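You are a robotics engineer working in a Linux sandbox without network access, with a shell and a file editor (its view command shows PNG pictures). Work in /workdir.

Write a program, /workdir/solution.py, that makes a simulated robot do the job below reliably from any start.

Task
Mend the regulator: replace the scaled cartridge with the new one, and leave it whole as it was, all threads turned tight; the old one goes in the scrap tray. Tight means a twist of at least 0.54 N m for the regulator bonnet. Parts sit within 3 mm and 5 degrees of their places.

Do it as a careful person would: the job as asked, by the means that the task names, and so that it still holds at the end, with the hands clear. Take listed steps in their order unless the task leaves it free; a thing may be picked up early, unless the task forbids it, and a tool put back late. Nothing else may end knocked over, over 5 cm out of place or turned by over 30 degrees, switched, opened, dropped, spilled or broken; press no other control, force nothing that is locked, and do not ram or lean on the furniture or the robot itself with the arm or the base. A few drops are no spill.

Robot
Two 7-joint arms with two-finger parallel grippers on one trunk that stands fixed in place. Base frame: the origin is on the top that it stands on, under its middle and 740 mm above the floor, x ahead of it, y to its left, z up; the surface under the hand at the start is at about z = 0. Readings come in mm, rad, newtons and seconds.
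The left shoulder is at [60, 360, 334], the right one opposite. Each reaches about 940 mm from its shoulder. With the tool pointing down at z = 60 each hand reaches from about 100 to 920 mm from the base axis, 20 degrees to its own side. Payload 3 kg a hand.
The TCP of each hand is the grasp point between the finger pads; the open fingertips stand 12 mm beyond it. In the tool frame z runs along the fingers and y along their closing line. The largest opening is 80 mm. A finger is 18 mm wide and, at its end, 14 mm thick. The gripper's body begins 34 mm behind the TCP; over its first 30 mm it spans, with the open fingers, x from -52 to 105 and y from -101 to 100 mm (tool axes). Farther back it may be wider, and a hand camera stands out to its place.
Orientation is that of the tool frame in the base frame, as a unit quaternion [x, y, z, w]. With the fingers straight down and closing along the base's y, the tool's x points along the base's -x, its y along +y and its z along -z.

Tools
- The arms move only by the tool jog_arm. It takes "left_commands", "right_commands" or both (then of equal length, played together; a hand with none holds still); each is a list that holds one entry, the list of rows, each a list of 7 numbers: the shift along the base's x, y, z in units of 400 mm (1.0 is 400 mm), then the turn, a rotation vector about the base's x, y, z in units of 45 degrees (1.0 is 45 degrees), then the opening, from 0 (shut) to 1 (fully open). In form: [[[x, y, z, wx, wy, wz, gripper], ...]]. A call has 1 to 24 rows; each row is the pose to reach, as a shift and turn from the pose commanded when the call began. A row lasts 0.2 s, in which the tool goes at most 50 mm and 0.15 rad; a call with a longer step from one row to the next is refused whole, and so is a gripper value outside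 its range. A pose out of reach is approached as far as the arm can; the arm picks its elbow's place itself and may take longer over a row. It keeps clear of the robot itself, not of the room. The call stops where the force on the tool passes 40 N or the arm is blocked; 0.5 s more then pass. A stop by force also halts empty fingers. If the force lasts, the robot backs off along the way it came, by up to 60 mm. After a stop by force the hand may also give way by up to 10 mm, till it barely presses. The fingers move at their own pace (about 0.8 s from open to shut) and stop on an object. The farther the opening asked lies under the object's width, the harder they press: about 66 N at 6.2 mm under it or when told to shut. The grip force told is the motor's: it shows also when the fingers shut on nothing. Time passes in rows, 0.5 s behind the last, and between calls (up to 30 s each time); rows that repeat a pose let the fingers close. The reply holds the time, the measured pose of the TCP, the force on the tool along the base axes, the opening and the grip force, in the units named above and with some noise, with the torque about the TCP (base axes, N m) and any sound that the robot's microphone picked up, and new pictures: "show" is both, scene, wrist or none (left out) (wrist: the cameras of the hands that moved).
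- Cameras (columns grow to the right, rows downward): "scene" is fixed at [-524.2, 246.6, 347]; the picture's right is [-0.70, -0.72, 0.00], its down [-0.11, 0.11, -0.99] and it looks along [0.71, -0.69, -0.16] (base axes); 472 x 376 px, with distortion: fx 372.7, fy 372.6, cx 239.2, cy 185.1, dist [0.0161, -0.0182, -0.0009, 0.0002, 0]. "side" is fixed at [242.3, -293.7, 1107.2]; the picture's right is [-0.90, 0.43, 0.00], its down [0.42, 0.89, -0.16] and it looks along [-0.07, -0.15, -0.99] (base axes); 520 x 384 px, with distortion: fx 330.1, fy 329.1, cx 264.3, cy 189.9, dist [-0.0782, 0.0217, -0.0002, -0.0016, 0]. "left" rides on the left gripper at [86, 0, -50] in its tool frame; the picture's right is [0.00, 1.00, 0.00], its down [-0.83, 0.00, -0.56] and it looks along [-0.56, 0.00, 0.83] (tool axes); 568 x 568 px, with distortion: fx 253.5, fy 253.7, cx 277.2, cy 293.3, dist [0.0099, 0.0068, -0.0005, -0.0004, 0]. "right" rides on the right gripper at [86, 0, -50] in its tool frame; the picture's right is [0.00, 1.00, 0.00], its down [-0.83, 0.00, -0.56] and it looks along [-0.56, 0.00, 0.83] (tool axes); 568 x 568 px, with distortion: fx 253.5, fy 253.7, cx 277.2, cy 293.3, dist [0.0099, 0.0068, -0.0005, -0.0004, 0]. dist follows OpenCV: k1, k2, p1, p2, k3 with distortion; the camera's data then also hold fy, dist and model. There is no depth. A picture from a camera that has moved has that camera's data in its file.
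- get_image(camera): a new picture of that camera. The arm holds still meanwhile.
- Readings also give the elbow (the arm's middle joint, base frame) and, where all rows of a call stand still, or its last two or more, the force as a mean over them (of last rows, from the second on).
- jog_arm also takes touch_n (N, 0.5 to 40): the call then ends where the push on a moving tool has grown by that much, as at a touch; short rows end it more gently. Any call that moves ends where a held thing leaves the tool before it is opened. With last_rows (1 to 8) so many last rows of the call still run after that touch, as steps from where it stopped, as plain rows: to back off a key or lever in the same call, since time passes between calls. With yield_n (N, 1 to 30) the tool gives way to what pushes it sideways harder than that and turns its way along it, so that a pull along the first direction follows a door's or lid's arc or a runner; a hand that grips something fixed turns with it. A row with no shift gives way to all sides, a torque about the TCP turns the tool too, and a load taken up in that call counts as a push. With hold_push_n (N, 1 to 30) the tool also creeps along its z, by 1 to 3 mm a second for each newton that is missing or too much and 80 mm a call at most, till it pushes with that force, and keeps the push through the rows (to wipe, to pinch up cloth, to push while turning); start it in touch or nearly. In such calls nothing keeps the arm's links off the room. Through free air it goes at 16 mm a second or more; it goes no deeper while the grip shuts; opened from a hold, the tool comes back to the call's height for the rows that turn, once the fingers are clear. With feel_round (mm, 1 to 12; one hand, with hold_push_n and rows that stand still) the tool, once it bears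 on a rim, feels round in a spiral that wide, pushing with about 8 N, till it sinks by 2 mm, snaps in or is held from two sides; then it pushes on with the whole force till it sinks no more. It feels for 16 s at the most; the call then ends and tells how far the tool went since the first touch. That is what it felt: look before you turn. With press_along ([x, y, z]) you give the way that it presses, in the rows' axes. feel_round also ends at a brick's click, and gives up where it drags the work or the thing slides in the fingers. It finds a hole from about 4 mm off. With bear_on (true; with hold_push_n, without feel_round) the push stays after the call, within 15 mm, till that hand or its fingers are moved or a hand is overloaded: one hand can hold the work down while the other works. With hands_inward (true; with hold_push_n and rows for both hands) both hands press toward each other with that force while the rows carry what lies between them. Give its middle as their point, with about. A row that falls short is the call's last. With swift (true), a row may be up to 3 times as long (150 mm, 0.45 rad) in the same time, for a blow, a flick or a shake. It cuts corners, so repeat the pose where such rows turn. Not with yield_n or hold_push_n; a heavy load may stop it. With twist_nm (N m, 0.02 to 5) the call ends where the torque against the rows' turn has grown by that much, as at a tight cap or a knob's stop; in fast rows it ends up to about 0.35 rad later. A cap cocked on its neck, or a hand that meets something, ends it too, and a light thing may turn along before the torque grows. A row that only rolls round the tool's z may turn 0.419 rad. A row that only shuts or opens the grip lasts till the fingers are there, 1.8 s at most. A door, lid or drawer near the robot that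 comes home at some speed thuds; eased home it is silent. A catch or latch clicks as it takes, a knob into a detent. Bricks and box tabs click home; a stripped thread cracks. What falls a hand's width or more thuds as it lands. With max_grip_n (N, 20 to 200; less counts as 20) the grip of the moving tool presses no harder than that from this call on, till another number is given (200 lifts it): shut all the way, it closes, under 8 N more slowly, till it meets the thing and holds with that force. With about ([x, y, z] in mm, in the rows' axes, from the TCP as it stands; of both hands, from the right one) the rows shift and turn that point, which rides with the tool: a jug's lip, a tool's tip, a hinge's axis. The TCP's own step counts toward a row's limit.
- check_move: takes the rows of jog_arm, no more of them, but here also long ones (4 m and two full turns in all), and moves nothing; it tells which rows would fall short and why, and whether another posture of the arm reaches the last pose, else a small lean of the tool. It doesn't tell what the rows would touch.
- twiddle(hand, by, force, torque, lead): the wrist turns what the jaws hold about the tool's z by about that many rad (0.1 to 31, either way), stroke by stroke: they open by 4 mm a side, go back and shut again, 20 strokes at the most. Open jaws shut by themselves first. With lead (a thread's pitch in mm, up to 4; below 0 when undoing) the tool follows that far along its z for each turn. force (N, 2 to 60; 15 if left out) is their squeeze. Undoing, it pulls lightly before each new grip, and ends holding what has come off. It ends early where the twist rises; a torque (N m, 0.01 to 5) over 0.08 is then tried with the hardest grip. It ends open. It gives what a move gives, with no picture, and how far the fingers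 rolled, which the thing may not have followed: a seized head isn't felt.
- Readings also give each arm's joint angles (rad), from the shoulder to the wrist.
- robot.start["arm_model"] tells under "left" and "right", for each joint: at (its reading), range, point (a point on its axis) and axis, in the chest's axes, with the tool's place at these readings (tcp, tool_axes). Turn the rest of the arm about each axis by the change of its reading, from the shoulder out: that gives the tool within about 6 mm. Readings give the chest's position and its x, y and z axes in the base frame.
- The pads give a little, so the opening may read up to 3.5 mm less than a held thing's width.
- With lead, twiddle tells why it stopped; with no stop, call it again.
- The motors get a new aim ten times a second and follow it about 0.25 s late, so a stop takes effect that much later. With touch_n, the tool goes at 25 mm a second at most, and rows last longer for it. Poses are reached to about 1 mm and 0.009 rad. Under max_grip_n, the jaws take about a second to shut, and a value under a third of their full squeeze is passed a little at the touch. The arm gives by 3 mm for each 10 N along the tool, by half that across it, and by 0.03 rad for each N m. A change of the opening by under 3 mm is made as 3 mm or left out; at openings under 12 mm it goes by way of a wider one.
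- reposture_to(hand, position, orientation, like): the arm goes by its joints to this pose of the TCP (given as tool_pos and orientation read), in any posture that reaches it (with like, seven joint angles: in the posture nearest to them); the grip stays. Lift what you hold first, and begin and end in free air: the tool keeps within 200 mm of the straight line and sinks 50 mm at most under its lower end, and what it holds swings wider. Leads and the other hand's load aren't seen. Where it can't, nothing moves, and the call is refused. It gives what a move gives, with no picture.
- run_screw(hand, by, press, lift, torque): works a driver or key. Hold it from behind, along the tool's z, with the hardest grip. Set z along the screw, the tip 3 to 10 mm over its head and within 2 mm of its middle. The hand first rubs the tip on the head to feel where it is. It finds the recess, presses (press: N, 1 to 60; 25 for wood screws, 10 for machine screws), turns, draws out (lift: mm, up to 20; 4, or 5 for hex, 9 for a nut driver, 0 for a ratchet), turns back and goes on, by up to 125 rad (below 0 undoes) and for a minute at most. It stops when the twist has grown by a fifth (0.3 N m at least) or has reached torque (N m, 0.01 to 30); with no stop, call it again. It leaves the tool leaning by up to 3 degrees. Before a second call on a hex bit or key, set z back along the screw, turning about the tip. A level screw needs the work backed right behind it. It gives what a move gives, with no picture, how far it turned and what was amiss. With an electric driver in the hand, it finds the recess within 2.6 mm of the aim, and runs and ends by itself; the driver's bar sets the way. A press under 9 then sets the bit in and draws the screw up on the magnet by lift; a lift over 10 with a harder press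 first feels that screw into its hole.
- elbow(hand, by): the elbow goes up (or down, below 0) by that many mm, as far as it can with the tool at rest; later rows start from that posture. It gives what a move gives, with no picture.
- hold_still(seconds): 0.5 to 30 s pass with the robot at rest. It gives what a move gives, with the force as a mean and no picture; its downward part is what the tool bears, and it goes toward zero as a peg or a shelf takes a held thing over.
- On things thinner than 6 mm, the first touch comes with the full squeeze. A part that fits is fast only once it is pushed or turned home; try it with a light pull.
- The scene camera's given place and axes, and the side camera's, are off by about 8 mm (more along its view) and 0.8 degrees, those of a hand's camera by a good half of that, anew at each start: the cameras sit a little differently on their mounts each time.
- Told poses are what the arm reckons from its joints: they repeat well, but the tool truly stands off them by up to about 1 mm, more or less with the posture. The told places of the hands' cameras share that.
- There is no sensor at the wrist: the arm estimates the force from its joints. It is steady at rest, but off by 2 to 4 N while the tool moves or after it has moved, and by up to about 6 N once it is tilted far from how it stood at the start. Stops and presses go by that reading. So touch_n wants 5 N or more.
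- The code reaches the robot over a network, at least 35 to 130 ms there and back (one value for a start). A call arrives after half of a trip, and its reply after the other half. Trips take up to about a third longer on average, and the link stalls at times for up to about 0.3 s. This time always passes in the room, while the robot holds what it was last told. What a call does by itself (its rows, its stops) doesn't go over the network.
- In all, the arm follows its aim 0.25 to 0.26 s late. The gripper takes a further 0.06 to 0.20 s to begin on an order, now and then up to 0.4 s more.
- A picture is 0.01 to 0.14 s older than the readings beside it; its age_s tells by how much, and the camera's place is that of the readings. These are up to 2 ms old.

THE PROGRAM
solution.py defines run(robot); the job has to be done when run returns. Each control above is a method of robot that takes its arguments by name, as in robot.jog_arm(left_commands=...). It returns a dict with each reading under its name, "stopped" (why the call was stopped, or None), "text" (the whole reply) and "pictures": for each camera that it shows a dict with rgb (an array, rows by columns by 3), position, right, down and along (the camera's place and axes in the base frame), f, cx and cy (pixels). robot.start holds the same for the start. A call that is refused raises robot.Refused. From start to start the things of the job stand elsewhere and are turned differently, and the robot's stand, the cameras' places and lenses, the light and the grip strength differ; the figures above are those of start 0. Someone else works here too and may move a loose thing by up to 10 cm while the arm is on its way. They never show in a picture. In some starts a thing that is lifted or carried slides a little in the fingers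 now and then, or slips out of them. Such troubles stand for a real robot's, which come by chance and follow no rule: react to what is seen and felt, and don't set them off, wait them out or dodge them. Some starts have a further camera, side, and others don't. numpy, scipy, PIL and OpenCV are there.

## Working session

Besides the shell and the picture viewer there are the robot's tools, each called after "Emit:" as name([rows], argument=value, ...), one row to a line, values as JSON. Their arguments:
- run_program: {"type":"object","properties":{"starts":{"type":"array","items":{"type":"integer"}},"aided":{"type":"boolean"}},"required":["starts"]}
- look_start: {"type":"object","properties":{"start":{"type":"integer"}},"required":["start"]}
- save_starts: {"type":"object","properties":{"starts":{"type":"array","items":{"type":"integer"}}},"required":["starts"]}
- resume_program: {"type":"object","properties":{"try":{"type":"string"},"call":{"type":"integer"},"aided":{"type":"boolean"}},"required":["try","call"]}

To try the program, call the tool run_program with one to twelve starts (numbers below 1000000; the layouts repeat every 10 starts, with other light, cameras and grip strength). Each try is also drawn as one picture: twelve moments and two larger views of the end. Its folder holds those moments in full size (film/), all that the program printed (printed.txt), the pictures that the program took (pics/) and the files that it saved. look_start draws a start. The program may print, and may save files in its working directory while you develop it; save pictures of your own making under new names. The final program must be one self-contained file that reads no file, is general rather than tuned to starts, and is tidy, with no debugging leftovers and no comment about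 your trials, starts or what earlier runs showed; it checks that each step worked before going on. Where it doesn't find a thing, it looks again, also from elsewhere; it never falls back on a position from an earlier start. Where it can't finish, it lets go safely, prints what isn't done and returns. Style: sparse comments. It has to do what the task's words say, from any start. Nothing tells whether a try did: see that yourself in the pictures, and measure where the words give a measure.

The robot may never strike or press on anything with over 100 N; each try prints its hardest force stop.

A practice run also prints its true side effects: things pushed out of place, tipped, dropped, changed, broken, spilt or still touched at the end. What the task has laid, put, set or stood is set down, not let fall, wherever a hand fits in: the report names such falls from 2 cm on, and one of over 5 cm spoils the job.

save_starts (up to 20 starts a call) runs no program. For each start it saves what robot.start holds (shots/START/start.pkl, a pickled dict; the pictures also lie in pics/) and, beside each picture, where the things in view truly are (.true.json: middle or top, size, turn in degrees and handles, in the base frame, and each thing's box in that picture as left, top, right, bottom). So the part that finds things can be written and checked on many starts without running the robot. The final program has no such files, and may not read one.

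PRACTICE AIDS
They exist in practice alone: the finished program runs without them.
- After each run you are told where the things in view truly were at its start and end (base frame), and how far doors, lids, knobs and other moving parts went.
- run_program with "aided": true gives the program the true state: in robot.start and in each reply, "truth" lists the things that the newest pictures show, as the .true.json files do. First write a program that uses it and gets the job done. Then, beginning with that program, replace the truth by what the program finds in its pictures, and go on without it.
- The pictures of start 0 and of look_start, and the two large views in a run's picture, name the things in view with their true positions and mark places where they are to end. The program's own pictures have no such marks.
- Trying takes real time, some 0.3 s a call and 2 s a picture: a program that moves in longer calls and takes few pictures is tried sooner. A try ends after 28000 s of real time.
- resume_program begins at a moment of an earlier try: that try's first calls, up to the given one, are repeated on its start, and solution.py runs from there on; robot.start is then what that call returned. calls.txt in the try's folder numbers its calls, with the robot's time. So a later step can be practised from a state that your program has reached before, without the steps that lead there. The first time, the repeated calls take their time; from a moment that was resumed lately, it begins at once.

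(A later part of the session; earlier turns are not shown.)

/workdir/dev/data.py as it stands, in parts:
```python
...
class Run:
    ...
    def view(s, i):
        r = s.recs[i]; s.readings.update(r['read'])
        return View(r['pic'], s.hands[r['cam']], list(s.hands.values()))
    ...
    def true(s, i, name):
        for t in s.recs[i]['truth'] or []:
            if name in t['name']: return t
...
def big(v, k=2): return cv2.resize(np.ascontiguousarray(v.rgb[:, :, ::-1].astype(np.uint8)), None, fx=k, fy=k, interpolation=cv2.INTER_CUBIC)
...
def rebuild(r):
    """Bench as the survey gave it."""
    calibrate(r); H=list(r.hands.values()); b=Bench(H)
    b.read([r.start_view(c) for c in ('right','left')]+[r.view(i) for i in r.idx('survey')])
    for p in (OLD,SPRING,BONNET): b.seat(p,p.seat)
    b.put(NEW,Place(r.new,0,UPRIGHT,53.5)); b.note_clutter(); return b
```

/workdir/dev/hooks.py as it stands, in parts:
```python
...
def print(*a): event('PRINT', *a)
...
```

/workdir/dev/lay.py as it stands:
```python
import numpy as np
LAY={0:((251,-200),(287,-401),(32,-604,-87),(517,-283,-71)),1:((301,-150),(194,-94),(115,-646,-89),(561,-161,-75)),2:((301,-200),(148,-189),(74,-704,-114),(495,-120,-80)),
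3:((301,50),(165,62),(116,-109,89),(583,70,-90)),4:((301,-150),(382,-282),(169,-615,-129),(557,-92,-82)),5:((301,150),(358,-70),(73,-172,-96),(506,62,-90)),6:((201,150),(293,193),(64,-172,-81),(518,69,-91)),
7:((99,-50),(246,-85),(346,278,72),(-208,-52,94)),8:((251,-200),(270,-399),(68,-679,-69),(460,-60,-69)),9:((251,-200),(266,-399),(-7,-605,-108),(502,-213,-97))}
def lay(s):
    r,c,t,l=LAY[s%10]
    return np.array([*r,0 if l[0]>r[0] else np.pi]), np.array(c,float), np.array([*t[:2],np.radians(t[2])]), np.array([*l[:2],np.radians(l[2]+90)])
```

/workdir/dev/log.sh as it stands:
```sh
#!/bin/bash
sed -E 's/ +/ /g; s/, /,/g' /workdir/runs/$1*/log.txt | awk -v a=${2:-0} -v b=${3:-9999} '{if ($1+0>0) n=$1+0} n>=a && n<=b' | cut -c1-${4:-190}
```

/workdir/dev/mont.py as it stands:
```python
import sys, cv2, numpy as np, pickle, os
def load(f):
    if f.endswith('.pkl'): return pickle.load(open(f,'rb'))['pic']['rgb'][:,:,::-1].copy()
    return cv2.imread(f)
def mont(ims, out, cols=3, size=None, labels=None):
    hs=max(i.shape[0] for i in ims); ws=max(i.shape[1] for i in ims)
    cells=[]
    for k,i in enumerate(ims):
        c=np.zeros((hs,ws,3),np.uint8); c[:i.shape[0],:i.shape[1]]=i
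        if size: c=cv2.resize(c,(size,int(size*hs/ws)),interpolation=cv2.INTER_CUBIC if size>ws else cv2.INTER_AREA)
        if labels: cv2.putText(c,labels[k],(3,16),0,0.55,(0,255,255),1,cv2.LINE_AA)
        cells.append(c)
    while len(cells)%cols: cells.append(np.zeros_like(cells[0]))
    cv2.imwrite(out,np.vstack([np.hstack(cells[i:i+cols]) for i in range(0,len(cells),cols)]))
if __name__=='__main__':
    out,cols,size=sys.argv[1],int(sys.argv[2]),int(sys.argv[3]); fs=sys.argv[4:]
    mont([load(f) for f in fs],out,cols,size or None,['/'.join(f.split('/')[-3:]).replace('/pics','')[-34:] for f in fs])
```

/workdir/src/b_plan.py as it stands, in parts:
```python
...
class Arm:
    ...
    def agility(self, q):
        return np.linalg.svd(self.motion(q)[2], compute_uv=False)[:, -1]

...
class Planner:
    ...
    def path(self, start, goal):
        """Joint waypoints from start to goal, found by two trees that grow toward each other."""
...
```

```bash
cd /workdir; grep -v 'head pan' runs/012_start43/log.txt | grep -n '!!' | head -30 | cut -c1-200; dev/log.sh 012_start46 470 486 | grep -v 'head pan'
```

```text
267:!! 237 TROUBLE the new cartridge does not go in
268:!! 238 recover>rise>go SLID new cartridge [ 0.93  0.19 26.  ] [ 0.48  0.42 31.1 ] t 0
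402:!! 363 TROUBLE the new cartridge does not go in
531:!! 484 TROUBLE the new cartridge does not go in
536:!! 488 recover>park>visit>travel SLID new cartridge [ 0.9   0.54 25.79] [ 0.91  0.02 29.  ] t 0
663:!! 607 TROUBLE the new cartridge does not go in
694:!! 631 fit>visit>travel SLID new cartridge [ 0.68  0.98 25.49] [ 0.66  0.53 28.21] t 0
799:!! 734 TROUBLE the new cartridge does not go in
825:!! 753 fit>fetch>pick>rise>go SLID new cartridge [ 0.17 -0.02 25.5 ] [ 0.59  0.8  30.8 ] t 0
929:!! 855 TROUBLE the new cartridge does not go in
959:!! 878 fit>visit>travel SLID new cartridge [ 1.35  0.62 25.2 ] [ 1.35  0.1  30.32] t 1
1060:!! 977 TROUBLE the new cartridge does not go in
1088:!! 998 fit>fetch>pick>rise>go SLID new cartridge [ 0.86  0.61 24.9 ] [ 1.21  0.24 27.5 ] t 0
1090:!! 999 MOVED bonnet spanner [451.0, -310.0, 22.0] [ 451. -305.   22.] 2
1091:!! 999 fit>visit>travel stopped (right hand): the held thing left the tool; the commanded pose is now the measured one
1093:!! 999 TROUBLE the new cartridge slipped out of the fingers
1094:!! 1000 MOVED new cartridge [479.0, -509.0, 21.0] [ 369. -514.   18.] 80
1096:!! 1001 MOVED new cartridge [369.0, -514.0, 18.0] [ 327. -467.   18.] 80
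1099:!! 1002 MOVED new cartridge [327.0, -467.0, 18.0] [ 323. -455.   18.] 80
1132:!! 1013 TROUBLE the new cartridge has been moved
1162:!! 1026 TROUBLE the right hand did not reach its aim
1166:!! 1029 TROUBLE the right hand did not reach its aim
1170:!! 1032 TROUBLE the right hand did not reach its aim
1174:!! 1035 TROUBLE the right hand did not reach its aim
1178:!! 1038 TROUBLE the right hand did not reach its aim
1182:!! 1041 TROUBLE the right hand did not reach its aim
1188:!! PRINT Stopped, as the right hand did not reach its aim. Not done: fit the new cartridge; fit the spring; screw the bonnet on tight; move the hands clear.
1189:!! END t1380 calls 1046 cpu 49
470 fit r t682 [204.5,147.3,135.8] y117.3 F [0.9,1.2,0.1] T 0.03 g 14.2 [tridge [-2. -1. 34.] t1] 
!! 470 TROUBLE the new cartridge does not go in
471 recover>rise>go r t683 [204.1,146.8,215.8] y117.3 F [1.2,2.1,-1.5] T -0.05 g 14.2 [tridge [-2. 0. 34.] t1] 
 # station r [304. 264. 53.5] yaw 2.91 lean 0.00 sweep 0.0 room 40
472 recover>park>visit>travel r t686 [303.5,263.7,214.9] y166.4 F [0.0,0.3,1.3] T -0.06 g 14.2 dev 0.01 [tridge [-2. -1. 33.] t2] 
473 recover>park PIC p20 
474 recover>park>set_down>descend>go r t687 [304.0,264.0,66.9] y166.8 F [0.1,1.4,2.3] T 0.02 g 14.2 [tridge [-2. -1. 33.] t2] 
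475 recover>park>set_down>feel r t689 [303.8,264.4,61.7] y166.8 F [0.6,1.6,2.0] T 0.05 g 14.2 [tridge [-2. -0. 34.] t2] STOP
476 recover>park>set_down>feel r t690 [303.6,264.5,63.7] y166.8 F [0.9,1.4,0.1] T 0.08 g 14.2 [tridge [-2. -0. 33.] t2] 
477 recover>park>set_down>feel r t692 [303.8,264.6,61.6] y166.8 F [1.1,0.8,2.4] T -0.03 g 14.2 [tridge [-2. -1. 34.] t2] STOP
478 recover>park>set_down r t694 [304.0,263.8,61.9] y166.8 F [0.8,0.6,1.5] T -0.02 g 44.2 
479 recover>park>rise>go r t695 [304.0,263.8,215.2] y166.8 F [0.0,2.0,-0.3] T 0.03 g 44.2 
480 recover>rise>go l t696 [270.7,688.1,439.6] y-152.9 F [-0.4,2.4,-0.5] T -0.03 g 43.6 
 # station r [304.12 264.52 53.5 ] yaw 2.92 lean 0.00 sweep 0.0 room 40
 # station r [201.37 149.52 91.5 ] yaw 2.05 lean 0.00 sweep 0.0 room 70
481 fit>fetch>pick>approach r t698 cpu1.0 [304.0,263.9,215.0] y166.8 F [0.0,1.9,-0.4] T 0.03 g 44.2 
482 fit>fetch>pick>approach>visit>travel r t699 [303.8,264.3,214.9] y166.8 F [0.4,2.0,-0.2] T 0.06 g 44.2 dev 0.00 
483 fit>fetch>pick>approach PIC p21 
 # find_part new cartridge 0.24 [232.12 211.52 0. 1.57] true [301.0,265.0,28.0] 0 43.0
 # trace [229.64 211.07 0. ] 0.22
!! 483 TROUBLE the new cartridge has been moved
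484 recover>rise>go r t700 [304.0,264.2,215.1] y166.8 F [0.4,2.1,-0.2] T 0.08 g 44.2 
485 recover>rise>go l t701 [270.8,688.1,439.6] y-152.9 F [-0.4,2.4,-0.5] T -0.03 g 43.6 
 # station r [229.64 211.07 53.5 ] yaw -3.15 lean 0.00 sweep 0.0 room -10
 # station l [229.64 211.07 53.5 ] yaw -1.07 lean 0.00 sweep 0.0 room -14337
 # station r [229.64 211.07 55.35] yaw -3.12 lean 0.25 sweep 0.0 room -11
 # station l [229.64 211.07 55.35] yaw -0.01 lean 0.25 sweep 0.0 room -10
 # station r [229.64 211.07 55.86] yaw -3.15 lean -0.35 sweep 0.0 room -10
 # station l [229.64 211.07 55.86] yaw 3.12 lean -0.35 sweep 0.0 room -11
 # station r [229.64 211.07 56.22] yaw -0.01 lean 0.45 sweep 0.0 room -10
 # station l [229.64 211.07 56.22] yaw -0.00 lean 0.45 sweep 0.0 room -10
!! 485 TROUBLE the new cartridge is out of clear reach
486 recover>rise>go r t706 cpu3.3 [304.0,264.2,215.1] y166.8 F [0.3,2.1,-0.2] T 0.08 g 44.2 
```

```bash
cd /workdir; cat > /tmp/c1.py <<'E'
import sys; sys.path.insert(0,'/workdir/dev')
from data import *
r=Run('/workdir/runs/012_start46'); b=rebuild(r)
v=r.view(20); print(r.recs[20]['who'], r.true(20,'new'))
im=big(v,1.5)
im2=cv2.resize(np.uint8(255*np.dstack([v.layers['thing'],v.clear,v.layers['brass']])),None,fx=1.5,fy=1.5)
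cv2.imwrite('view/a.png',np.hstack([im,im2]))
E
python3 /tmp/c1.py
```

```text
fit>fetch>pick>approach {'name': 'new cartridge', 'centre': [301.0, 265.0, 28.0], 'size': [40.0, 40.0, 56.0], 'yaw': 43.0, 'tilt': 0, 'foot_top_z': [0.0, 56.0]}
```

View /workdir/view/a.png

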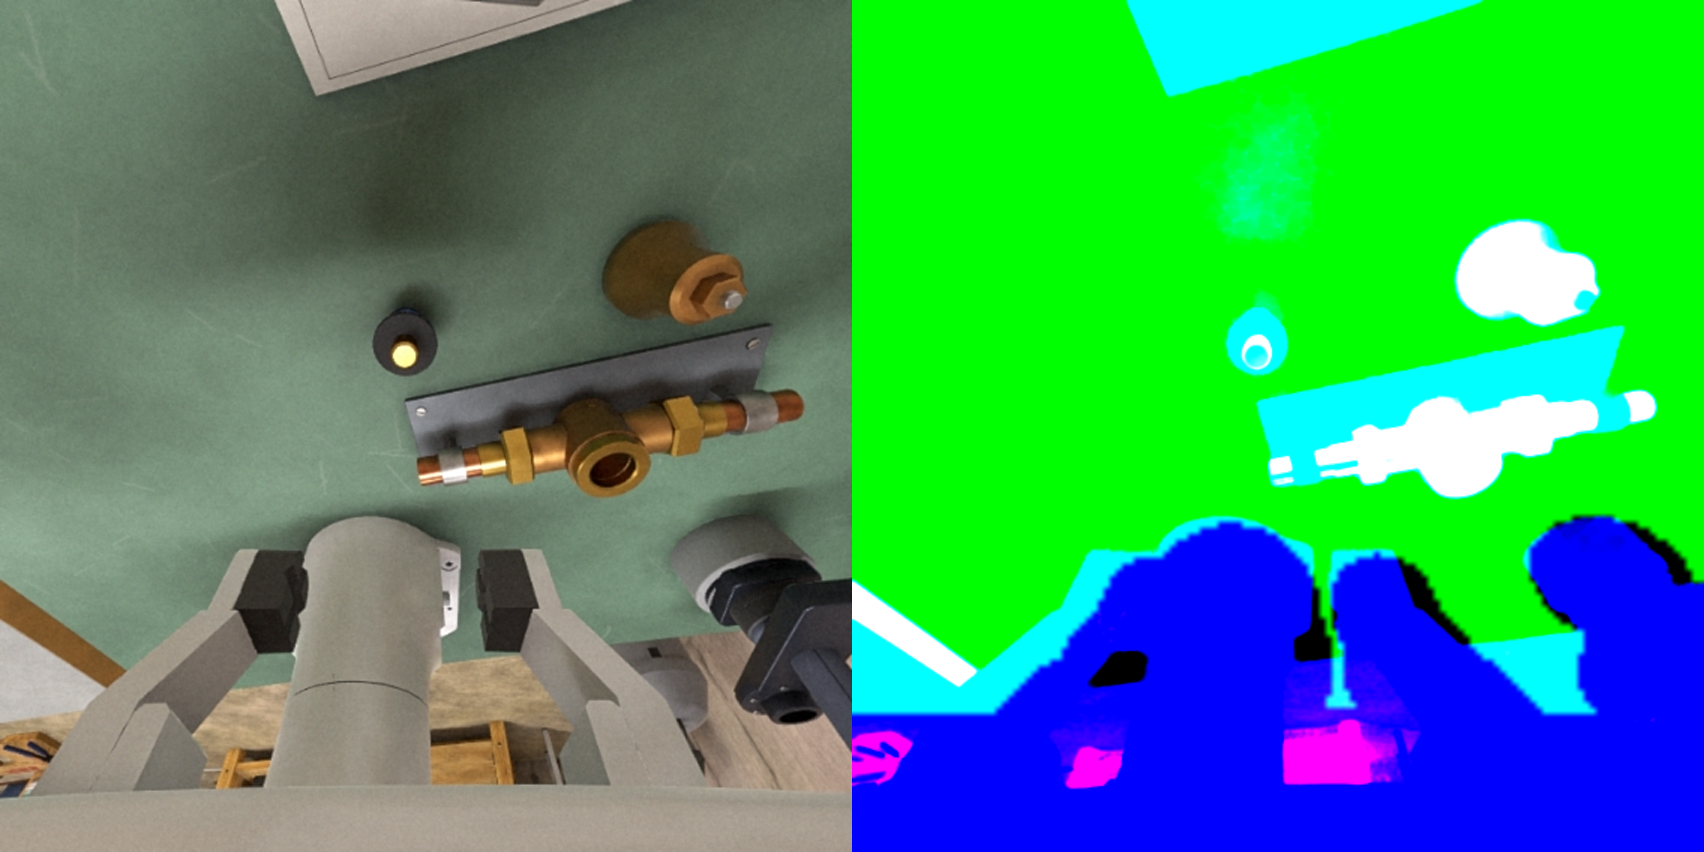

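```bash
cd /workdir; dev/log.sh 012_start43 999 1030 | grep -v 'head pan'; grep -n -E '^(102[0-6])\b' runs/012_start43/calls.txt | cut -c1-400
```

```text
999 fit>visit>travel r t1317 [475.8,-311.1,221.2] y159.5 F [-1.0,-0.6,-0.4] T 0.01 g 0.0 dev 0.13 STOP
!! 999 TROUBLE the new cartridge slipped out of the fingers
!! 1000 MOVED new cartridge [479.0,-509.0,21.0] [ 369. -514. 18.] 80
1000 recover>rise>go r t1318 [475.6,-312.3,221.3] y159.3 F [-0.7,-0.5,-0.2] T -0.05 g 0.0 
!! 1001 MOVED new cartridge [369.0,-514.0,18.0] [ 327. -467. 18.] 80
1001 recover>rise>go l t1319 [270.1,688.2,440.1] y-139.6 F [1.7,-0.4,-1.4] T -0.04 g 43.8 
 # station r [ 345.8 -311.1 400. ] yaw 0.00 lean 0.00 sweep 0.0 room 90
!! 1002 MOVED new cartridge [327.0,-467.0,18.0] [ 323. -455. 18.] 80
1002 fit>recall>find>visit>travel r t1321 [384.2,-378.1,139.6] y102.1 F [-0.4,-1.5,0.6] T -0.03 g 0.0 dev 0.05 
1003 fit>recall>find>visit>travel r t1323 [370.5,-401.9,239.2] y41.6 F [-0.1,-0.7,-0.4] T -0.05 g 0.0 dev 0.01 
1004 fit>recall>find>visit>travel r t1325 [345.6,-310.6,400.1] y-0.2 F [-0.5,-0.9,-1.2] T -0.17 g 0.0 dev 0.01 
1005 fit>recall>find PIC p33 
 # find_part new cartridge 0.60 [ 302.8 -461.1 3.47 0.15] true [323.0,-455.0,18.0] 80 -64.0
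 # station r [ 301.56 -461.52 22.2 ] yaw 6.61 lean -0.30 sweep 0.0 room 4
 # station r [300.76 50.31 91.5 ] yaw -0.63 lean 1.12 sweep 0.0 room 47
 # station l [ 301.56 -461.52 22.2 ] yaw 0.00 lean -0.30 sweep 0.0 room -inf
 # station r [ 300.03 -462.04 22.44] yaw 3.47 lean 0.70 sweep 0.0 room 5
 # station r [300.76 50.31 91.5 ] yaw 2.30 lean -0.72 sweep 0.0 room 85
 # station l [ 300.03 -462.04 22.44] yaw 0.00 lean 0.70 sweep 0.0 room -inf
 # station r [ 300.53 -461.87 22.36] yaw 3.47 lean 0.50 sweep 0.0 room 16
 # station r [300.76 50.31 91.5 ] yaw 2.35 lean -0.92 sweep 0.0 room 72
 # station l [ 300.53 -461.87 22.36] yaw 0.00 lean 0.50 sweep 0.0 room -inf
 # station r [ 302.8 -461.1 22. ] yaw 6.61 lean 0.00 sweep 0.0 room 4
 # station r [300.76 50.31 91.5 ] yaw 2.94 lean 1.42 sweep 0.0 room 14
 # station l [ 302.8 -461.1 22. ] yaw 0.00 lean 0.00 sweep 0.0 room -inf
 # station r [ 302.8 -461.1 22. ] yaw 3.47 lean 0.00 sweep 0.0 room 4
 # station r [300.76 50.31 91.5 ] yaw 2.25 lean -1.42 sweep 0.0 room -29
 # station l [ 302.8 -461.1 22. ] yaw 0.00 lean 0.00 sweep 0.0 room -inf
1006 fit>fetch>pick>approach r t1331 cpu4.9 [345.9,-310.8,399.8] y-0.1 F [-0.4,-0.8,-1.2] T -0.19 g 44.4 
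1007 fit>fetch>pick>approach>visit>travel r t1333 [433.1,-303.7,491.0] y-3.8 F [-2.0,1.3,0.4] T -0.31 g 44.4 dev 0.02 
1008 fit>fetch>pick>approach>visit>travel r t1334 [471.5,-424.6,509.0] y-58.3 F [-3.8,0.8,0.9] T -0.1 g 44.4 dev 0.01 
1009 fit>fetch>pick>approach>visit>travel r t1336 [433.6,-519.5,363.5] y-149.6 F [-1.9,-0.3,0.9] T 0.07 g 44.4 dev 0.08 
1010 fit>fetch>pick>approach>visit>travel r t1337 [300.8,-462.1,215.1] y-161.2 F [-0.6,-0.8,1.7] T -0.12 g 44.4 dev 0.03 
1011 fit>fetch>pick>approach PIC p34 
 # find_part new cartridge 0.62 [ 300.8 -466.1 3.54 0.15] true [323.0,-455.0,18.0] 80 -64.0
 # trace [ 301.68 -465.54 3.55] 0.78
1012 fetch>pick>approach>descend>go r t1339 [299.4,-467.1,80.9] y-156.6 F [-2.5,0.8,0.8] T -0.01 g 44.4 
1013 fit>fetch>pick>approach PIC p35 
 # find_part new cartridge 0.64 [ 297.68 -462.54 3.42 0.15] true [323.0,-455.0,18.0] 80 -64.0
 # trace [ 298.12 -463.12 3.45] 0.99
!! 1013 TROUBLE the new cartridge has been moved
1014 recover>rise>go r t1341 [298.5,-466.4,215.4] y-156.6 F [-0.7,-0.1,-0.9] T -0.14 g 44.4 
1015 recover>rise>go l t1342 [270.2,688.1,440.1] y-139.6 F [2.0,-0.5,0.0] T -0.1 g 43.8 
 # station r [ 296.87 -463.52 22.2 ] yaw 6.59 lean -0.30 sweep 0.0 room 4
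 # station r [300.76 50.31 91.5 ] yaw -0.63 lean 1.12 sweep 0.0 room 47
 # station l [ 296.87 -463.52 22.2 ] yaw 0.00 lean -0.30 sweep 0.0 room -inf
 # station r [ 295.34 -464.02 22.44] yaw 3.45 lean 0.70 sweep 0.0 room 2
 # station l [ 295.34 -464.02 22.44] yaw 0.00 lean 0.70 sweep 0.0 room -inf
 # station r [ 295.83 -463.86 22.36] yaw 3.45 lean 0.50 sweep 0.0 room 13
 # station r [300.76 50.31 91.5 ] yaw 2.35 lean -0.92 sweep 0.0 room 72
 # station l [ 295.83 -463.86 22.36] yaw 0.00 lean 0.50 sweep 0.0 room -inf
 # station r [ 298.12 -463.12 22. ] yaw 6.59 lean 0.00 sweep 0.0 room 1
 # station l [ 298.12 -463.12 22. ] yaw 0.00 lean 0.00 sweep 0.0 room -inf
 # station r [ 298.12 -463.12 22. ] yaw 3.45 lean 0.00 sweep 0.0 room 1
 # station l [ 298.12 -463.12 22. ] yaw 0.00 lean 0.00 sweep 0.0 room -inf
1016 fit>fetch>pick>approach r t1346 cpu2.9 [298.7,-466.3,215.3] y-156.6 F [-0.5,-0.1,-0.9] T -0.14 g 44.4 
1017 fit>fetch>pick>approach>visit>travel r t1347 [295.8,-463.6,215.1] y-162.2 F [-2.2,-0.5,-1.0] T -0.07 g 44.4 dev 0.00 
1018 fit>fetch>pick>approach PIC p36 
 # find_part new cartridge 0.64 [ 300.12 -466.12 3.52 0.15] true [323.0,-455.0,18.0] 80 -64.0
 # trace [ 300.91 -465.39 3.54] 0.79
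1019 fetch>pick>approach>descend>go r t1348 [298.9,-466.3,80.5] y-157.5 F [-2.2,-0.1,0.6] T 0.01 g 44.4 
1020 fit>fetch>pick>approach PIC p37 
 # find_part new cartridge 0.65 [ 297.91 -462.39 3.47 0.15] true [323.0,-455.0,18.0] 80 -64.0
 # trace [ 298.16 -462.4 3.44] 0.94
1021 fetch>pick>approach>descend>go r t1350 [295.8,-463.3,62.2] y-162.6 F [-3.2,0.0,0.5] T -0.01 g 44.4 
1022 fit>fetch>pick>approach>feel r t1352 [295.6,-463.1,22.2] y-162.6 F [-2.4,-1.4,0.0] T 0.03 g 44.4 
1023 fit>fetch>pick>grip r t1354 [295.6,-463.1,22.2] y-162.6 F [-2.2,-1.4,0.2] T 0.02 g 14.3 [tridge [23. 0. 17.] t80] 
1024 fit>fetch>pick>rise>go r t1356 [296.2,-463.3,78.0] y-162.5 F [-0.7,-1.0,0.2] T 0.18 g 14.3 [tridge [24. 0. 17.] t80] 
1025 fit>fetch>pick>rise>go r t1357 [296.4,-463.3,80.4] y-162.5 F [-1.5,-1.1,0.0] T 0.11 g 14.3 [tridge [23. 0. 18.] t80] 
1026 fit>fetch>pick>rise>go r t1358 [297.2,-463.3,81.3] y-162.5 F [-1.5,-0.7,0.1] T 0.0 g 14.3 [tridge [23. 0. 18.] t80] 
!! 1026 TROUBLE the right hand did not reach its aim
1027 recover>rise>go r t1358 [297.3,-463.3,82.0] y-162.5 F [-1.8,-0.6,0.3] T -0.11 g 14.3 [tridge [23. 0. 17.] t80] 
1028 recover>rise>go r t1359 [298.3,-463.4,83.0] y-162.5 F [-1.7,-0.7,-0.1] T -0.08 g 14.3 [tridge [24. 0. 17.] t80] 
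1029 recover>rise>go r t1360 [299.3,-463.5,83.9] y-162.5 F [-1.6,-0.6,0.0] T -0.14 g 14.3 [tridge [24. 0. 17.] t80] 
!! 1029 TROUBLE the right hand did not reach its aim
1030 recover>rise>go r t1361 [299.1,-464.7,84.7] y-162.5 F [-1.9,-0.7,0.0] T 0.02 g 14.3 [tridge [24. 0. 17.] t80] 
1020:1020 1348.4 s get_image
1021:1021 1349.5 s jog_arm
1022:1022 1352.5 s jog_arm
1023:1023 1354.2 s jog_arm
1024:1024 1356.0 s jog_arm
1025:1025 1356.9 s jog_arm
1026:1026 1357.6 s jog_arm
```

```bash
cd /workdir; cat > /tmp/c2.py <<'E'
import sys; sys.path.insert(0,'/workdir/dev')
from data import *
r=Run('/workdir/runs/012_start43')
a=r.hands['right'].arm
print(a.low,a.high)
for i in (33,34,35,36):
    rd=r.recs[i]['read']; q=np.array(rd['right_joint angles']); print(rd['right_tool_pos'],q,rd['right_elbow'],a.agility(q))
    print(rd['text'][-600:] if i==36 else '')
E
python3 /tmp/c2.py; ls runs/012_start43/film
```

```text
[-2.86 -1.73 -2.86  0.1  -2.86 -0.58 -3.65] [2.86 1.73 2.86 3.04 2.86 3.12 2.08]
[300.8, -462.1, 215.1] [ 0.5  -0.81 -0.9   2.84  2.51 -0.52 -0.18] [-78.0, -508.9, 589.7] [0.33]

[299.4, -467.1, 80.9] [ 0.96 -0.41 -1.52  2.9   2.23  0.02 -0.11] [58.0, -506.1, 626.0] [0.2]

[295.8, -463.6, 215.1] [ 0.48 -0.82 -0.9   2.85  2.5  -0.52 -0.16] [-84.9, -508.1, 587.1] [0.33]

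[298.9, -466.3, 80.5] [ 0.95 -0.38 -1.5   2.91  2.22  0.04 -0.07] [61.9, -498.8, 630.0] [0.19]
0.101, -0.733, -0.672, 2.297, -0.429, 1.47, -3.025]
left_elbow: [-108.0, 394.9, 611.7]
right_tool_pos: [298.9, -466.3, 80.5]
right_orientation: [0.951, 0.189, 0.241, -0.049]
right_force: [-2.2, -0.1, 0.6]
right_ft_torque: [-0.16, -0.25, 0.01]
right_finger_gap: 44.4
right_finger_force: 0.0
right_joint angles: [0.949, -0.38, -1.503, 2.909, 2.224, 0.044, -0.073]
right_elbow: [61.9, -498.8, 630.0]
right joints allow a turn about the tool's z of: [2.967, -4.014]
chest position: [-0.1, -0.0, 334.0]
chest axes: [[1.0, 0.0001, 0.0], [-0.0001, 1.0, 0.0], [0.0, 0.0, 1.0]]
head pan, tilt: [-0.211, 1.124]
00_0s.png
01_59s.png
02_100s.png
03_161s.png
04_227s.png
05_353s.png
06_482s.png
07_693s.png
08_812s.png
09_1000s.png
10_1169s.png
11_1380s.png
```

View /workdir/runs/012_start43/film.png

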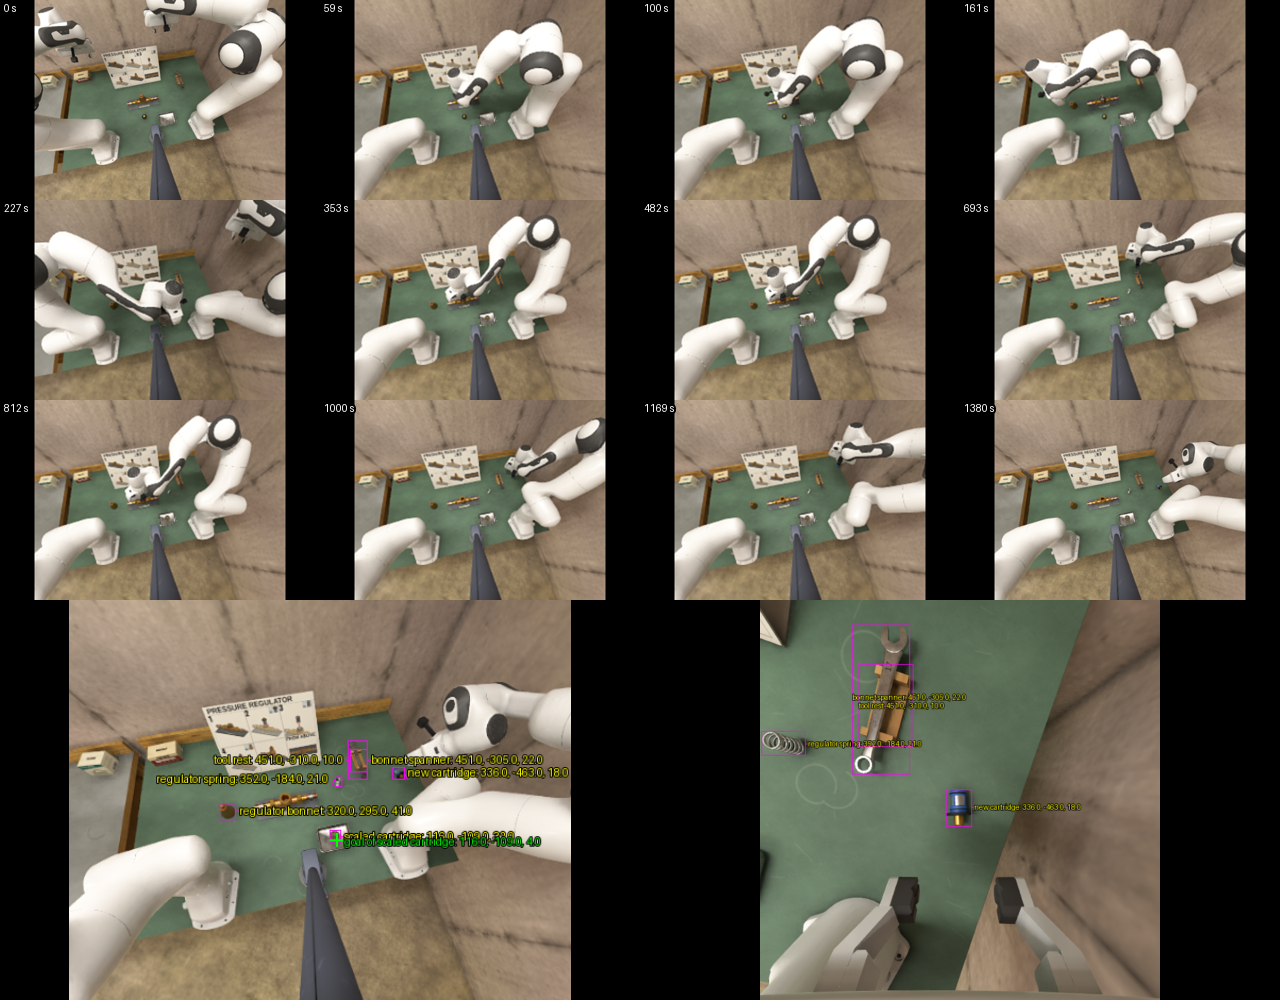

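```bash
cd /workdir; grep -l -E 'left the tool|slipped' runs/*/log.txt runs/*/printed.txt | sort -u; for f in $(grep -l -E 'left the tool|slipped' runs/*/log.txt); do echo == $f; grep -v 'head pan' $f | grep -E -B2 -A4 'left the tool' | cut -c1-200 | head -24; done; ls runs | cut -d_ -f1 | uniq -c
```

```text
runs/011_start25/log.txt
runs/011_start25/printed.txt
runs/012_start25/log.txt
runs/012_start40/log.txt
runs/012_start43/log.txt
runs/012_start49/log.txt
== runs/011_start25/log.txt
130 fit_new>pick>grip r t249  [358.3, -69.8, 53.8] y-16.6 F [-1.3, 0.3, 1.9] T -0.08 g 14.4  [tridge [ 0. -0. 26.] t0] 
131 fit_new>pick>rise>go r t250  [357.7, -70.1, 214.5] y-16.6 F [-0.1, 0.4, 2.4] T -0.11 g 14.4  [tridge [ 1. -0. 25.] t0] 
!! 132 fit_new>visit>travel stopped (right hand): the held thing left the tool; the commanded pose is now the measured one
!! 132 fit_new>visit>travel ['heard: thud']
132 fit_new>visit>travel r t252  [354.8, -27.2, 218.3] y-5.0 F [-0.4, 0.9, 3.0] T -0.06 g 0.0 dev 0.40  STOP
Traceback (most recent call last):
  File "solution.py", line 872, in run
== runs/012_start25/log.txt
77 take_spring_out>pick>grip r t171  [301.4, 150.1, 111.4] y-135.8 F [0.9, 1.2, 2.1] T 0.01 g 25.3   
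78 take_spring_out>pick r t175  [301.1, 149.6, 151.1] y-135.8 F [0.7, 1.0, 0.0] T -0.13 g 25.3   
!! 79 e_spring_out>pick>rise>go stopped in row 3 (right hand): the held thing left the tool; the commanded pose is now the measured one
!! 79 e_spring_out>pick>rise>go ['heard: thud']
79 take_spring_out>pick>rise>go r t177  [300.6, 149.6, 214.8] y-135.8 F [-1.4, 2.2, 0.1] T -0.1 g 0.0   STOP
!! 79 TROUBLE the spring slipped out of the fingers
80 recover>rise>go r t178  [300.5, 149.6, 214.6] y-135.8 F [-1.5, 2.3, 0.1] T -0.1 g 0.0   
--
891 fit>fetch>pick>approach>feel r t1173  [189.4, 136.9, 54.0] y-19.6 F [-0.4, 1.5, 3.4] T -0.06 g 43.5   
892 fit>fetch>pick>grip r t1175  [189.5, 136.9, 54.0] y-19.2 F [-0.6, 1.4, 2.9] T -0.09 g 14.6  [tridge [-0.  0. 26.] t0] 
!! 893 fit>fetch>pick>rise>go stopped in row 6 (right hand): the held thing left the tool; the commanded pose is now the measured one
!! 893 fit>fetch>pick>rise>go ['heard: thud']
893 fit>fetch>pick>rise>go r t1177  [188.6, 136.8, 215.5] y-19.1 F [-1.7, 1.4, 2.1] T -0.19 g 0.0   STOP
!! 893 TROUBLE the new cartridge slipped out of the fingers
!! 894 MOVED new cartridge [97.0, 109.0, 27.0] [41. 92. 18.] 80
== runs/012_start40/log.txt
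61 take_bonnet_off>unscrew l t144  [251.0, -199.7, 128.5] y-140.4 F [0.8, 1.0, 0.1] T 0.0 g 33.6  [bonnet [-0.  0. 16.] t0] 
62 take_bonnet_off>unscrew l t146  [251.0, -199.8, 141.2] y-140.5 F [0.7, 1.9, -2.7] T -0.24 g 33.6  [bonnet [-0.  0. 15.] t0] 
!! 63 onnet_off>unscrew>rise>go stopped in row 4 (left hand): the held thing left the tool; the commanded pose is now the measured one
63 take_bonnet_off>unscrew>rise>go l t147  [251.5, -200.1, 214.9] y-140.5 F [1.2, 0.7, -0.8] T 0.05 g 0.0   STOP
!! 63 TROUBLE the bonnet slipped out of the fingers
64 recover>rise>go r t148  [379.4, -483.7, 440.5] y-179.9 F [-0.4, -0.3, -0.3] T 0.05 g 80.0   
65 recover>rise>go l t149  [251.5, -200.2, 214.9] y-140.5 F [1.1, 0.8, -0.7] T 0.02 g 0.0   
== runs/012_start43/log.txt
998 fit>fetch>pick>rise>go r t1316  [448.2, -439.0, 215.5] y138.5 F [-2.1, -1.4, -2.3] T 0.08 g 14.3  [tridge [ 1.  0. 28.] t0] 
!! 999 MOVED bonnet spanner [451.0, -310.0, 22.0] [ 451. -305.   22.] 2
!! 999 fit>visit>travel stopped (right hand): the held thing left the tool; the commanded pose is now the measured one
999 fit>visit>travel r t1317  [475.8, -311.1, 221.2] y159.5 F [-1.0, -0.6, -0.4] T 0.01 g 0.0 dev 0.13  STOP
!! 999 TROUBLE the new cartridge slipped out of the fingers
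!! 1000 MOVED new cartridge [479.0, -509.0, 21.0] [ 369. -514.   18.] 80
1000 recover>rise>go r t1318  [475.6, -312.3, 221.3] y159.3 F [-0.7, -0.5, -0.2] T -0.05 g 0.0   
== runs/012_start49/log.txt
376 fit>fetch>pick>grip r t559  [400.4, -662.6, 55.7] y-88.3 F [0.6, 0.6, 1.6] T 0.18 g 14.3  [tridge [-6.  1. 27.] t0] 
377 fit>fetch>pick>rise>go r t561  [400.2, -661.9, 215.8] y-88.3 F [0.2, -0.4, -0.7] T 0.12 g 14.3  [tridge [-6.  1. 27.] t0] 
!! 378 fit>visit>travel stopped (right hand): the held thing left the tool; the commanded pose is now the measured one
!! 378 fit>visit>travel ['heard: thud, thud']
378 fit>visit>travel r t562  [462.2, -545.8, 312.9] y-57.3 F [-1.7, 1.2, 1.7] T 0.23 g 0.0 dev 0.09  STOP
!! 378 TROUBLE the new cartridge slipped out of the fingers
!! 379 MOVED new cartridge [590.0, -636.0, 25.0] [ 560. -604.   18.] 80
      1 002
      1 003
      1 004
      1 005
      1 006
      1 007
      1 008
      1 009
      9 010
     12 011
     12 012
```

```bash
cd /workdir; dev/log.sh 012_start46 118 220 | grep -v 'head pan' | grep -E 'STOP|descend|pick|#' | cut -c1-150 | head -60
```

```text
118 fit>fetch>pick>approach PIC p11 
 # find_part new cartridge 0.79 [295.07 192.43 0. 1.57] true [293.0,193.0,28.0] 0 113.0
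 # trace [293.75 192.65 0. ] 0.99
119 fetch>pick>approach>descend>go r t258 [293.7,192.9,78.1] y34.0 F [1.0,0.8,0.9] T 0.05 g 43.9 
120 fit>fetch>pick>approach>feel r t260 [293.6,192.7,54.8] y34.0 F [0.0,1.9,2.4] T 0.04 g 43.9 
121 fit>fetch>pick>grip r t262 [293.7,192.7,54.8] y34.0 F [0.2,1.8,2.4] T 0.03 g 14.5 [tridge [-7. 0. 26.] t0] 
122 fit>fetch>pick>rise>go r t263 [293.9,192.5,215.1] y34.0 F [0.3,1.5,-0.4] T 0.07 g 14.5 [tridge [-7. 0. 26.] t0] 
124 fit>descend>go r t266 [201.6,149.7,138.1] y7.4 F [1.7,2.2,1.0] T 0.03 g 14.5 [tridge [-6. 0. 26.] t0] 
126 fit>feel r t269 [201.4,149.5,126.0] y7.4 F [-0.3,2.4,2.5] T 0.08 g 14.5 [tridge [-6. 1. 26.] t0] STOP
128 fit>feel r t272 [201.6,149.9,126.0] y7.4 F [0.9,2.7,1.8] T 0.07 g 14.5 [tridge [-6. 0. 26.] t0] STOP
131 fit>feel r t275 [202.4,149.1,125.7] y7.0 F [0.0,2.1,2.3] T -0.03 g 14.5 [tridge [-6. -0. 26.] t1] STOP
133 fit>feel r t278 [202.4,149.4,125.7] y6.9 F [1.0,1.1,1.1] T 0.06 g 14.5 [tridge [-6. 1. 26.] t1] STOP
136 fit>feel r t281 [202.6,150.3,125.9] y7.3 F [0.2,0.5,1.5] T 0.06 g 14.5 [tridge [-6. 1. 26.] t0] STOP
138 fit>feel r t283 [202.4,150.4,125.7] y7.3 F [-0.1,0.5,1.3] T 0.07 g 14.5 [tridge [-6. 1. 26.] t0] STOP
141 fit>feel r t287 [201.2,150.9,125.7] y7.3 F [1.1,0.7,1.3] T 0.0 g 14.5 [tridge [-6. 0. 26.] t0] STOP
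143 fit>feel r t289 [201.1,150.7,125.9] y7.3 F [0.8,-0.2,1.9] T 0.09 g 14.5 [tridge [-7. 0. 26.] t0] STOP
146 fit>feel r t292 [200.4,150.2,125.8] y7.2 F [2.0,0.7,2.3] T -0.04 g 14.5 [tridge [-6. 1. 26.] t0] STOP
148 fit>feel r t295 [200.3,150.2,125.7] y7.2 F [1.6,1.8,1.3] T 0.08 g 14.5 [tridge [-6. -0. 26.] t0] STOP
151 fit>feel r t298 [200.4,148.6,125.5] y7.2 F [1.7,1.6,2.4] T -0.08 g 14.5 [tridge [-6. 0. 26.] t1] STOP
153 fit>feel r t301 [200.0,148.6,125.7] y7.2 F [1.2,1.9,1.7] T 0.02 g 14.5 [tridge [-7. 0. 26.] t1] STOP
156 fit>feel r t304 [202.2,148.5,125.8] y7.2 F [1.3,1.9,1.9] T 0.02 g 14.5 [tridge [-7. 1. 26.] t0] STOP
158 fit>feel r t307 [202.0,148.4,125.9] y7.2 F [0.8,1.6,1.8] T 0.01 g 14.5 [tridge [-7. 1. 26.] t0] STOP
162 fit>feel r t311 [205.1,149.9,128.9] y7.3 F [-0.3,0.8,0.5] T -0.06 g 14.5 [tridge [-7. 0. 26.] t0] STOP
164 fit>feel r t313 [205.0,149.5,129.1] y7.3 F [0.0,1.8,2.1] T 0.01 g 14.5 [tridge [-7. 1. 26.] t0] STOP
167 fit>feel r t317 [203.9,150.9,128.1] y6.8 F [0.7,1.4,2.8] T -0.05 g 14.5 [tridge [-7. 0. 26.] t0] STOP
169 fit>feel r t319 [203.7,150.9,127.2] y6.8 F [0.9,2.2,1.6] T 0.03 g 14.5 [tridge [-5. 0. 26.] t2] STOP
172 fit>feel r t322 [203.0,151.6,126.4] y7.4 F [0.8,2.6,2.5] T 0.0 g 14.5 [tridge [-5. 1. 26.] t2] STOP
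174 fit>feel r t325 [202.6,151.5,126.3] y7.4 F [1.3,1.1,1.8] T 0.04 g 14.5 [tridge [-5. 1. 26.] t2] STOP
177 fit>feel r t328 [201.9,153.2,128.3] y7.4 F [1.4,0.8,1.0] T 0.07 g 14.5 [tridge [-6. -0. 26.] t2] STOP
179 fit>feel r t330 [202.1,152.9,128.4] y7.4 F [1.4,0.6,1.2] T -0.05 g 14.5 [tridge [-5. 0. 26.] t2] STOP
182 fit>feel r t334 [200.8,152.1,126.5] y6.9 F [2.1,-0.9,3.1] T 0.06 g 14.5 [tridge [-6. 0. 26.] t3] STOP
184 fit>feel r t336 [199.8,152.5,127.8] y6.9 F [2.8,-0.1,2.0] T 0.0 g 14.5 [tridge [-6. -0. 26.] t3] STOP
187 fit>feel r t339 [198.2,152.0,129.2] y7.4 F [1.5,1.4,1.9] T 0.11 g 14.5 [tridge [-6. 0. 27.] t2] STOP
189 fit>feel r t342 [198.2,151.5,128.8] y7.4 F [1.9,1.1,1.6] T -0.03 g 14.5 [tridge [-6. 1. 26.] t2] STOP
192 fit>feel r t346 [199.5,149.6,126.6] y6.9 F [2.0,1.3,1.6] T -0.15 g 14.5 [tridge [-5. 1. 26.] t2] STOP
194 fit>feel r t348 [199.6,149.1,126.6] y6.9 F [2.5,1.0,2.3] T -0.03 g 14.5 [tridge [-5. 0. 26.] t3] STOP
197 fit>feel r t351 [198.1,148.6,128.3] y7.4 F [3.1,2.4,1.9] T -0.09 g 14.5 [tridge [-5. 0. 26.] t3] STOP
199 fit>feel r t354 [197.3,148.5,129.0] y7.4 F [2.0,1.5,0.1] T 0.07 g 14.5 [tridge [-5. 1. 26.] t2] STOP
202 fit>feel r t357 [200.5,147.4,126.8] y7.1 F [1.6,3.8,1.9] T -0.01 g 14.5 [tridge [-5. 1. 26.] t3] STOP
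204 fit>feel r t360 [200.7,147.8,126.9] y7.0 F [1.5,4.4,0.8] T -0.06 g 14.5 [tridge [-5. 0. 26.] t2] STOP
207 fit>feel r t363 [200.8,145.5,129.2] y7.0 F [0.8,2.4,1.1] T 0.01 g 14.5 [tridge [-5. -0. 27.] t2] STOP
209 fit>feel r t365 [200.6,145.6,129.1] y7.0 F [0.9,2.0,2.7] T -0.02 g 14.5 [tridge [-5. -0. 27.] t2] STOP
212 fit>feel r t369 [203.1,146.7,128.2] y7.6 F [0.4,1.8,1.1] T 0.03 g 14.5 [tridge [-5. 0. 26.] t3] STOP
214 fit>feel r t371 [202.9,147.2,127.6] y7.6 F [1.3,2.7,1.0] T -0.05 g 14.5 [tridge [-6. -0. 26.] t3] STOP
217 fit>feel r t375 [204.0,147.7,127.6] y7.1 F [-0.3,1.9,2.2] T -0.07 g 14.5 [tridge [-5. 1. 26.] t2] STOP
219 fit>feel r t377 [204.2,147.0,128.4] y7.1 F [1.1,1.4,0.8] T -0.03 g 14.5 [tridge [-6. 0. 26.] t2] STOP
```

```bash
cd /workdir; for f in runs/012*/log.txt; do grep -v 'head pan' $f | awk '/PIC/{who=$2} /# find_part/{print who, $3, $4, $5}' | sed -E 's/.*>([a-z_]+) /\1 /'; done | sed 's/new cartridge/new/' | awk '{k=$1" "$2; v[k]=v[k]" "$3} END{for(k in v) print k, v[k]}' | while read a b rest; do echo $a $b $(echo $rest | tr ' ' '\n' | sort -n | tr '\n' ' '); done | cut -c1-1500; grep -v 'head pan' runs/012_start25/log.txt | grep -E '!!|find_part' | head -24 | cut -c1-170
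```

```text
survey new 0.03 0.03 0.06 0.08 0.09 0.10 0.10 0.11 0.11 0.12 0.12 0.12 0.15 0.15 0.17 0.17 0.17 0.18 0.18 0.19 0.23 0.23 0.24 0.24 0.25 0.26 0.26 0.28 0.34 0.34 0.35 0.35 0.36 0.39 0.41 0.41 0.41 0.44 0.44 0.44 0.45 0.45 0.47 0.47 0.48 0.48 0.50 0.52 0.55 0.56 0.56 0.57 0.58 0.58 0.59 0.60 0.61 0.62 0.64 0.70 0.71 0.71 0.72 0.73 0.75 0.77 0.79 0.79 0.80 0.83 0.86 0.89
find bonnet 0.45
find new 0.48 0.60 0.63
find spring 0.66 0.66
approach new 0.24 0.24 0.26 0.26 0.26 0.27 0.29 0.30 0.30 0.30 0.40 0.41 0.41 0.44 0.44 0.44 0.44 0.47 0.48 0.51 0.52 0.52 0.52 0.53 0.54 0.54 0.54 0.55 0.56 0.58 0.58 0.59 0.61 0.61 0.61 0.61 0.62 0.62 0.62 0.62 0.62 0.62 0.63 0.63 0.63 0.64 0.64 0.64 0.65 0.65 0.65 0.66 0.66 0.67 0.68 0.68 0.69 0.69 0.70 0.70 0.70 0.70 0.71 0.71 0.72 0.73 0.73 0.73 0.75 0.76 0.76 0.76 0.76 0.77 0.77 0.77 0.78 0.78 0.79 0.79 0.79 0.80 0.81 0.83 0.83 0.83 0.83 0.83 0.83 0.84 0.84 0.84 0.84 0.84 0.85 0.85 0.86 0.86 0.86 0.86 0.86 0.86 0.86 0.86 0.86 0.86 0.86 0.86 0.86 0.86 0.86 0.86 0.86 0.89 0.89 0.91 0.91 0.92 0.92 0.92 0.93 0.93 0.93 0.94 0.94 0.95 0.95 0.95 0.95 0.95 0.96 0.96 0.96 0.96 0.97 0.97 0.97 0.97 0.98 0.99 0.99 0.99 0.99 0.99 1.00 1.00 1.00 1.00 1.00 1.00 1.00 1.00 1.00 1.00 1.00 1.00 1.00 1.00 1.00
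   # find_part new cartridge 0.15 [ 504.   -256.      0.      1.57] true [358.0, -70.0, 28.0] 0 161.0
   # find_part new cartridge 0.10 [676.   592.     0.     1.57] true [358.0, -70.0, 28.0] 0 161.0
   # find_part new cartridge 0.75 [357.   -74.     0.     1.57] true [358.0, -70.0, 28.0] 0 161.0
   # find_part new cartridge 0.60 [361.   -71.     0.     1.57] true [358.0, -70.0, 28.0] 0 161.0
   # find_part new cartridge 0.56 [356.   -71.     0.     1.57] true [358.0, -70.0, 28.0] 0 161.0
   # find_part new cartridge 0.77 [358.   -70.     0.     1.57] true [358.0, -70.0, 28.0] 0 161.0
!! 69 et_off>park>set_down>feel stopped in row 12 (right hand): the force on the tool passed its limit at 40 N (the readings are from after the stop); the command
!! 79 e_spring_out>pick>rise>go stopped in row 3 (right hand): the held thing left the tool; the commanded pose is now the measured one
!! 79 e_spring_out>pick>rise>go ['heard: thud']
!! 79 TROUBLE the spring slipped out of the fingers
   # find_part spring 0.66 [262.6 267.6   1.5   0. ] true [230.0, 195.0, 13.0] 90 -130.0
!! 100 ap_old>fetch>pick>rise>go SLID scaled cartridge [ 0.14 -0.13 26.7 ] [-0.54 -0.77 30.4 ] t 0
!! 106 p_old>set_down>descend>go SLID scaled cartridge [-0.26 -0.73 30.6 ] [-0.65 -0.58 35.  ] t 0
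   # find_part new cartridge 0.99 [358.   -70.     0.     1.57] true [358.0, -70.0, 28.0] 0 161.0
   # find_part new cartridge 0.40 [355.29 -70.26   0.     1.57] true [358.0, -70.0, 28.0] 0 161.0
!! 245 TROUBLE the new cartridge does not go in
   # find_part new cartridge 0.93 [190.36 137.41   0.     1.57] true [190.0, 137.0, 28.0] 0 169.0
   # find_part new cartridge 0.44 [190.57 139.17   0.     1.57] true [190.0, 137.0, 28.0] 0 169.0
!! 372 TROUBLE the new cartridge does not go in
   # find_part new cartridge 0.96 [187.   139.16   0.     1.57] true [187.0, 139.0, 28.0] 0 171.0
   # find_part new cartridge 0.48 [185.28 140.48   0.     1.57] true [187.0, 139.0, 28.0] 0 171.0
!! 501 TROUBLE the new cartridge does not go in
   # find_part new cartridge 0.93 [191.   135.89   0.     1.57] true [191.0, 136.0, 28.0] 0 170.0
   # find_part new cartridge 0.44 [192.   136.26   0.     1.57] true [191.0, 136.0, 28.0] 0 170.0
```

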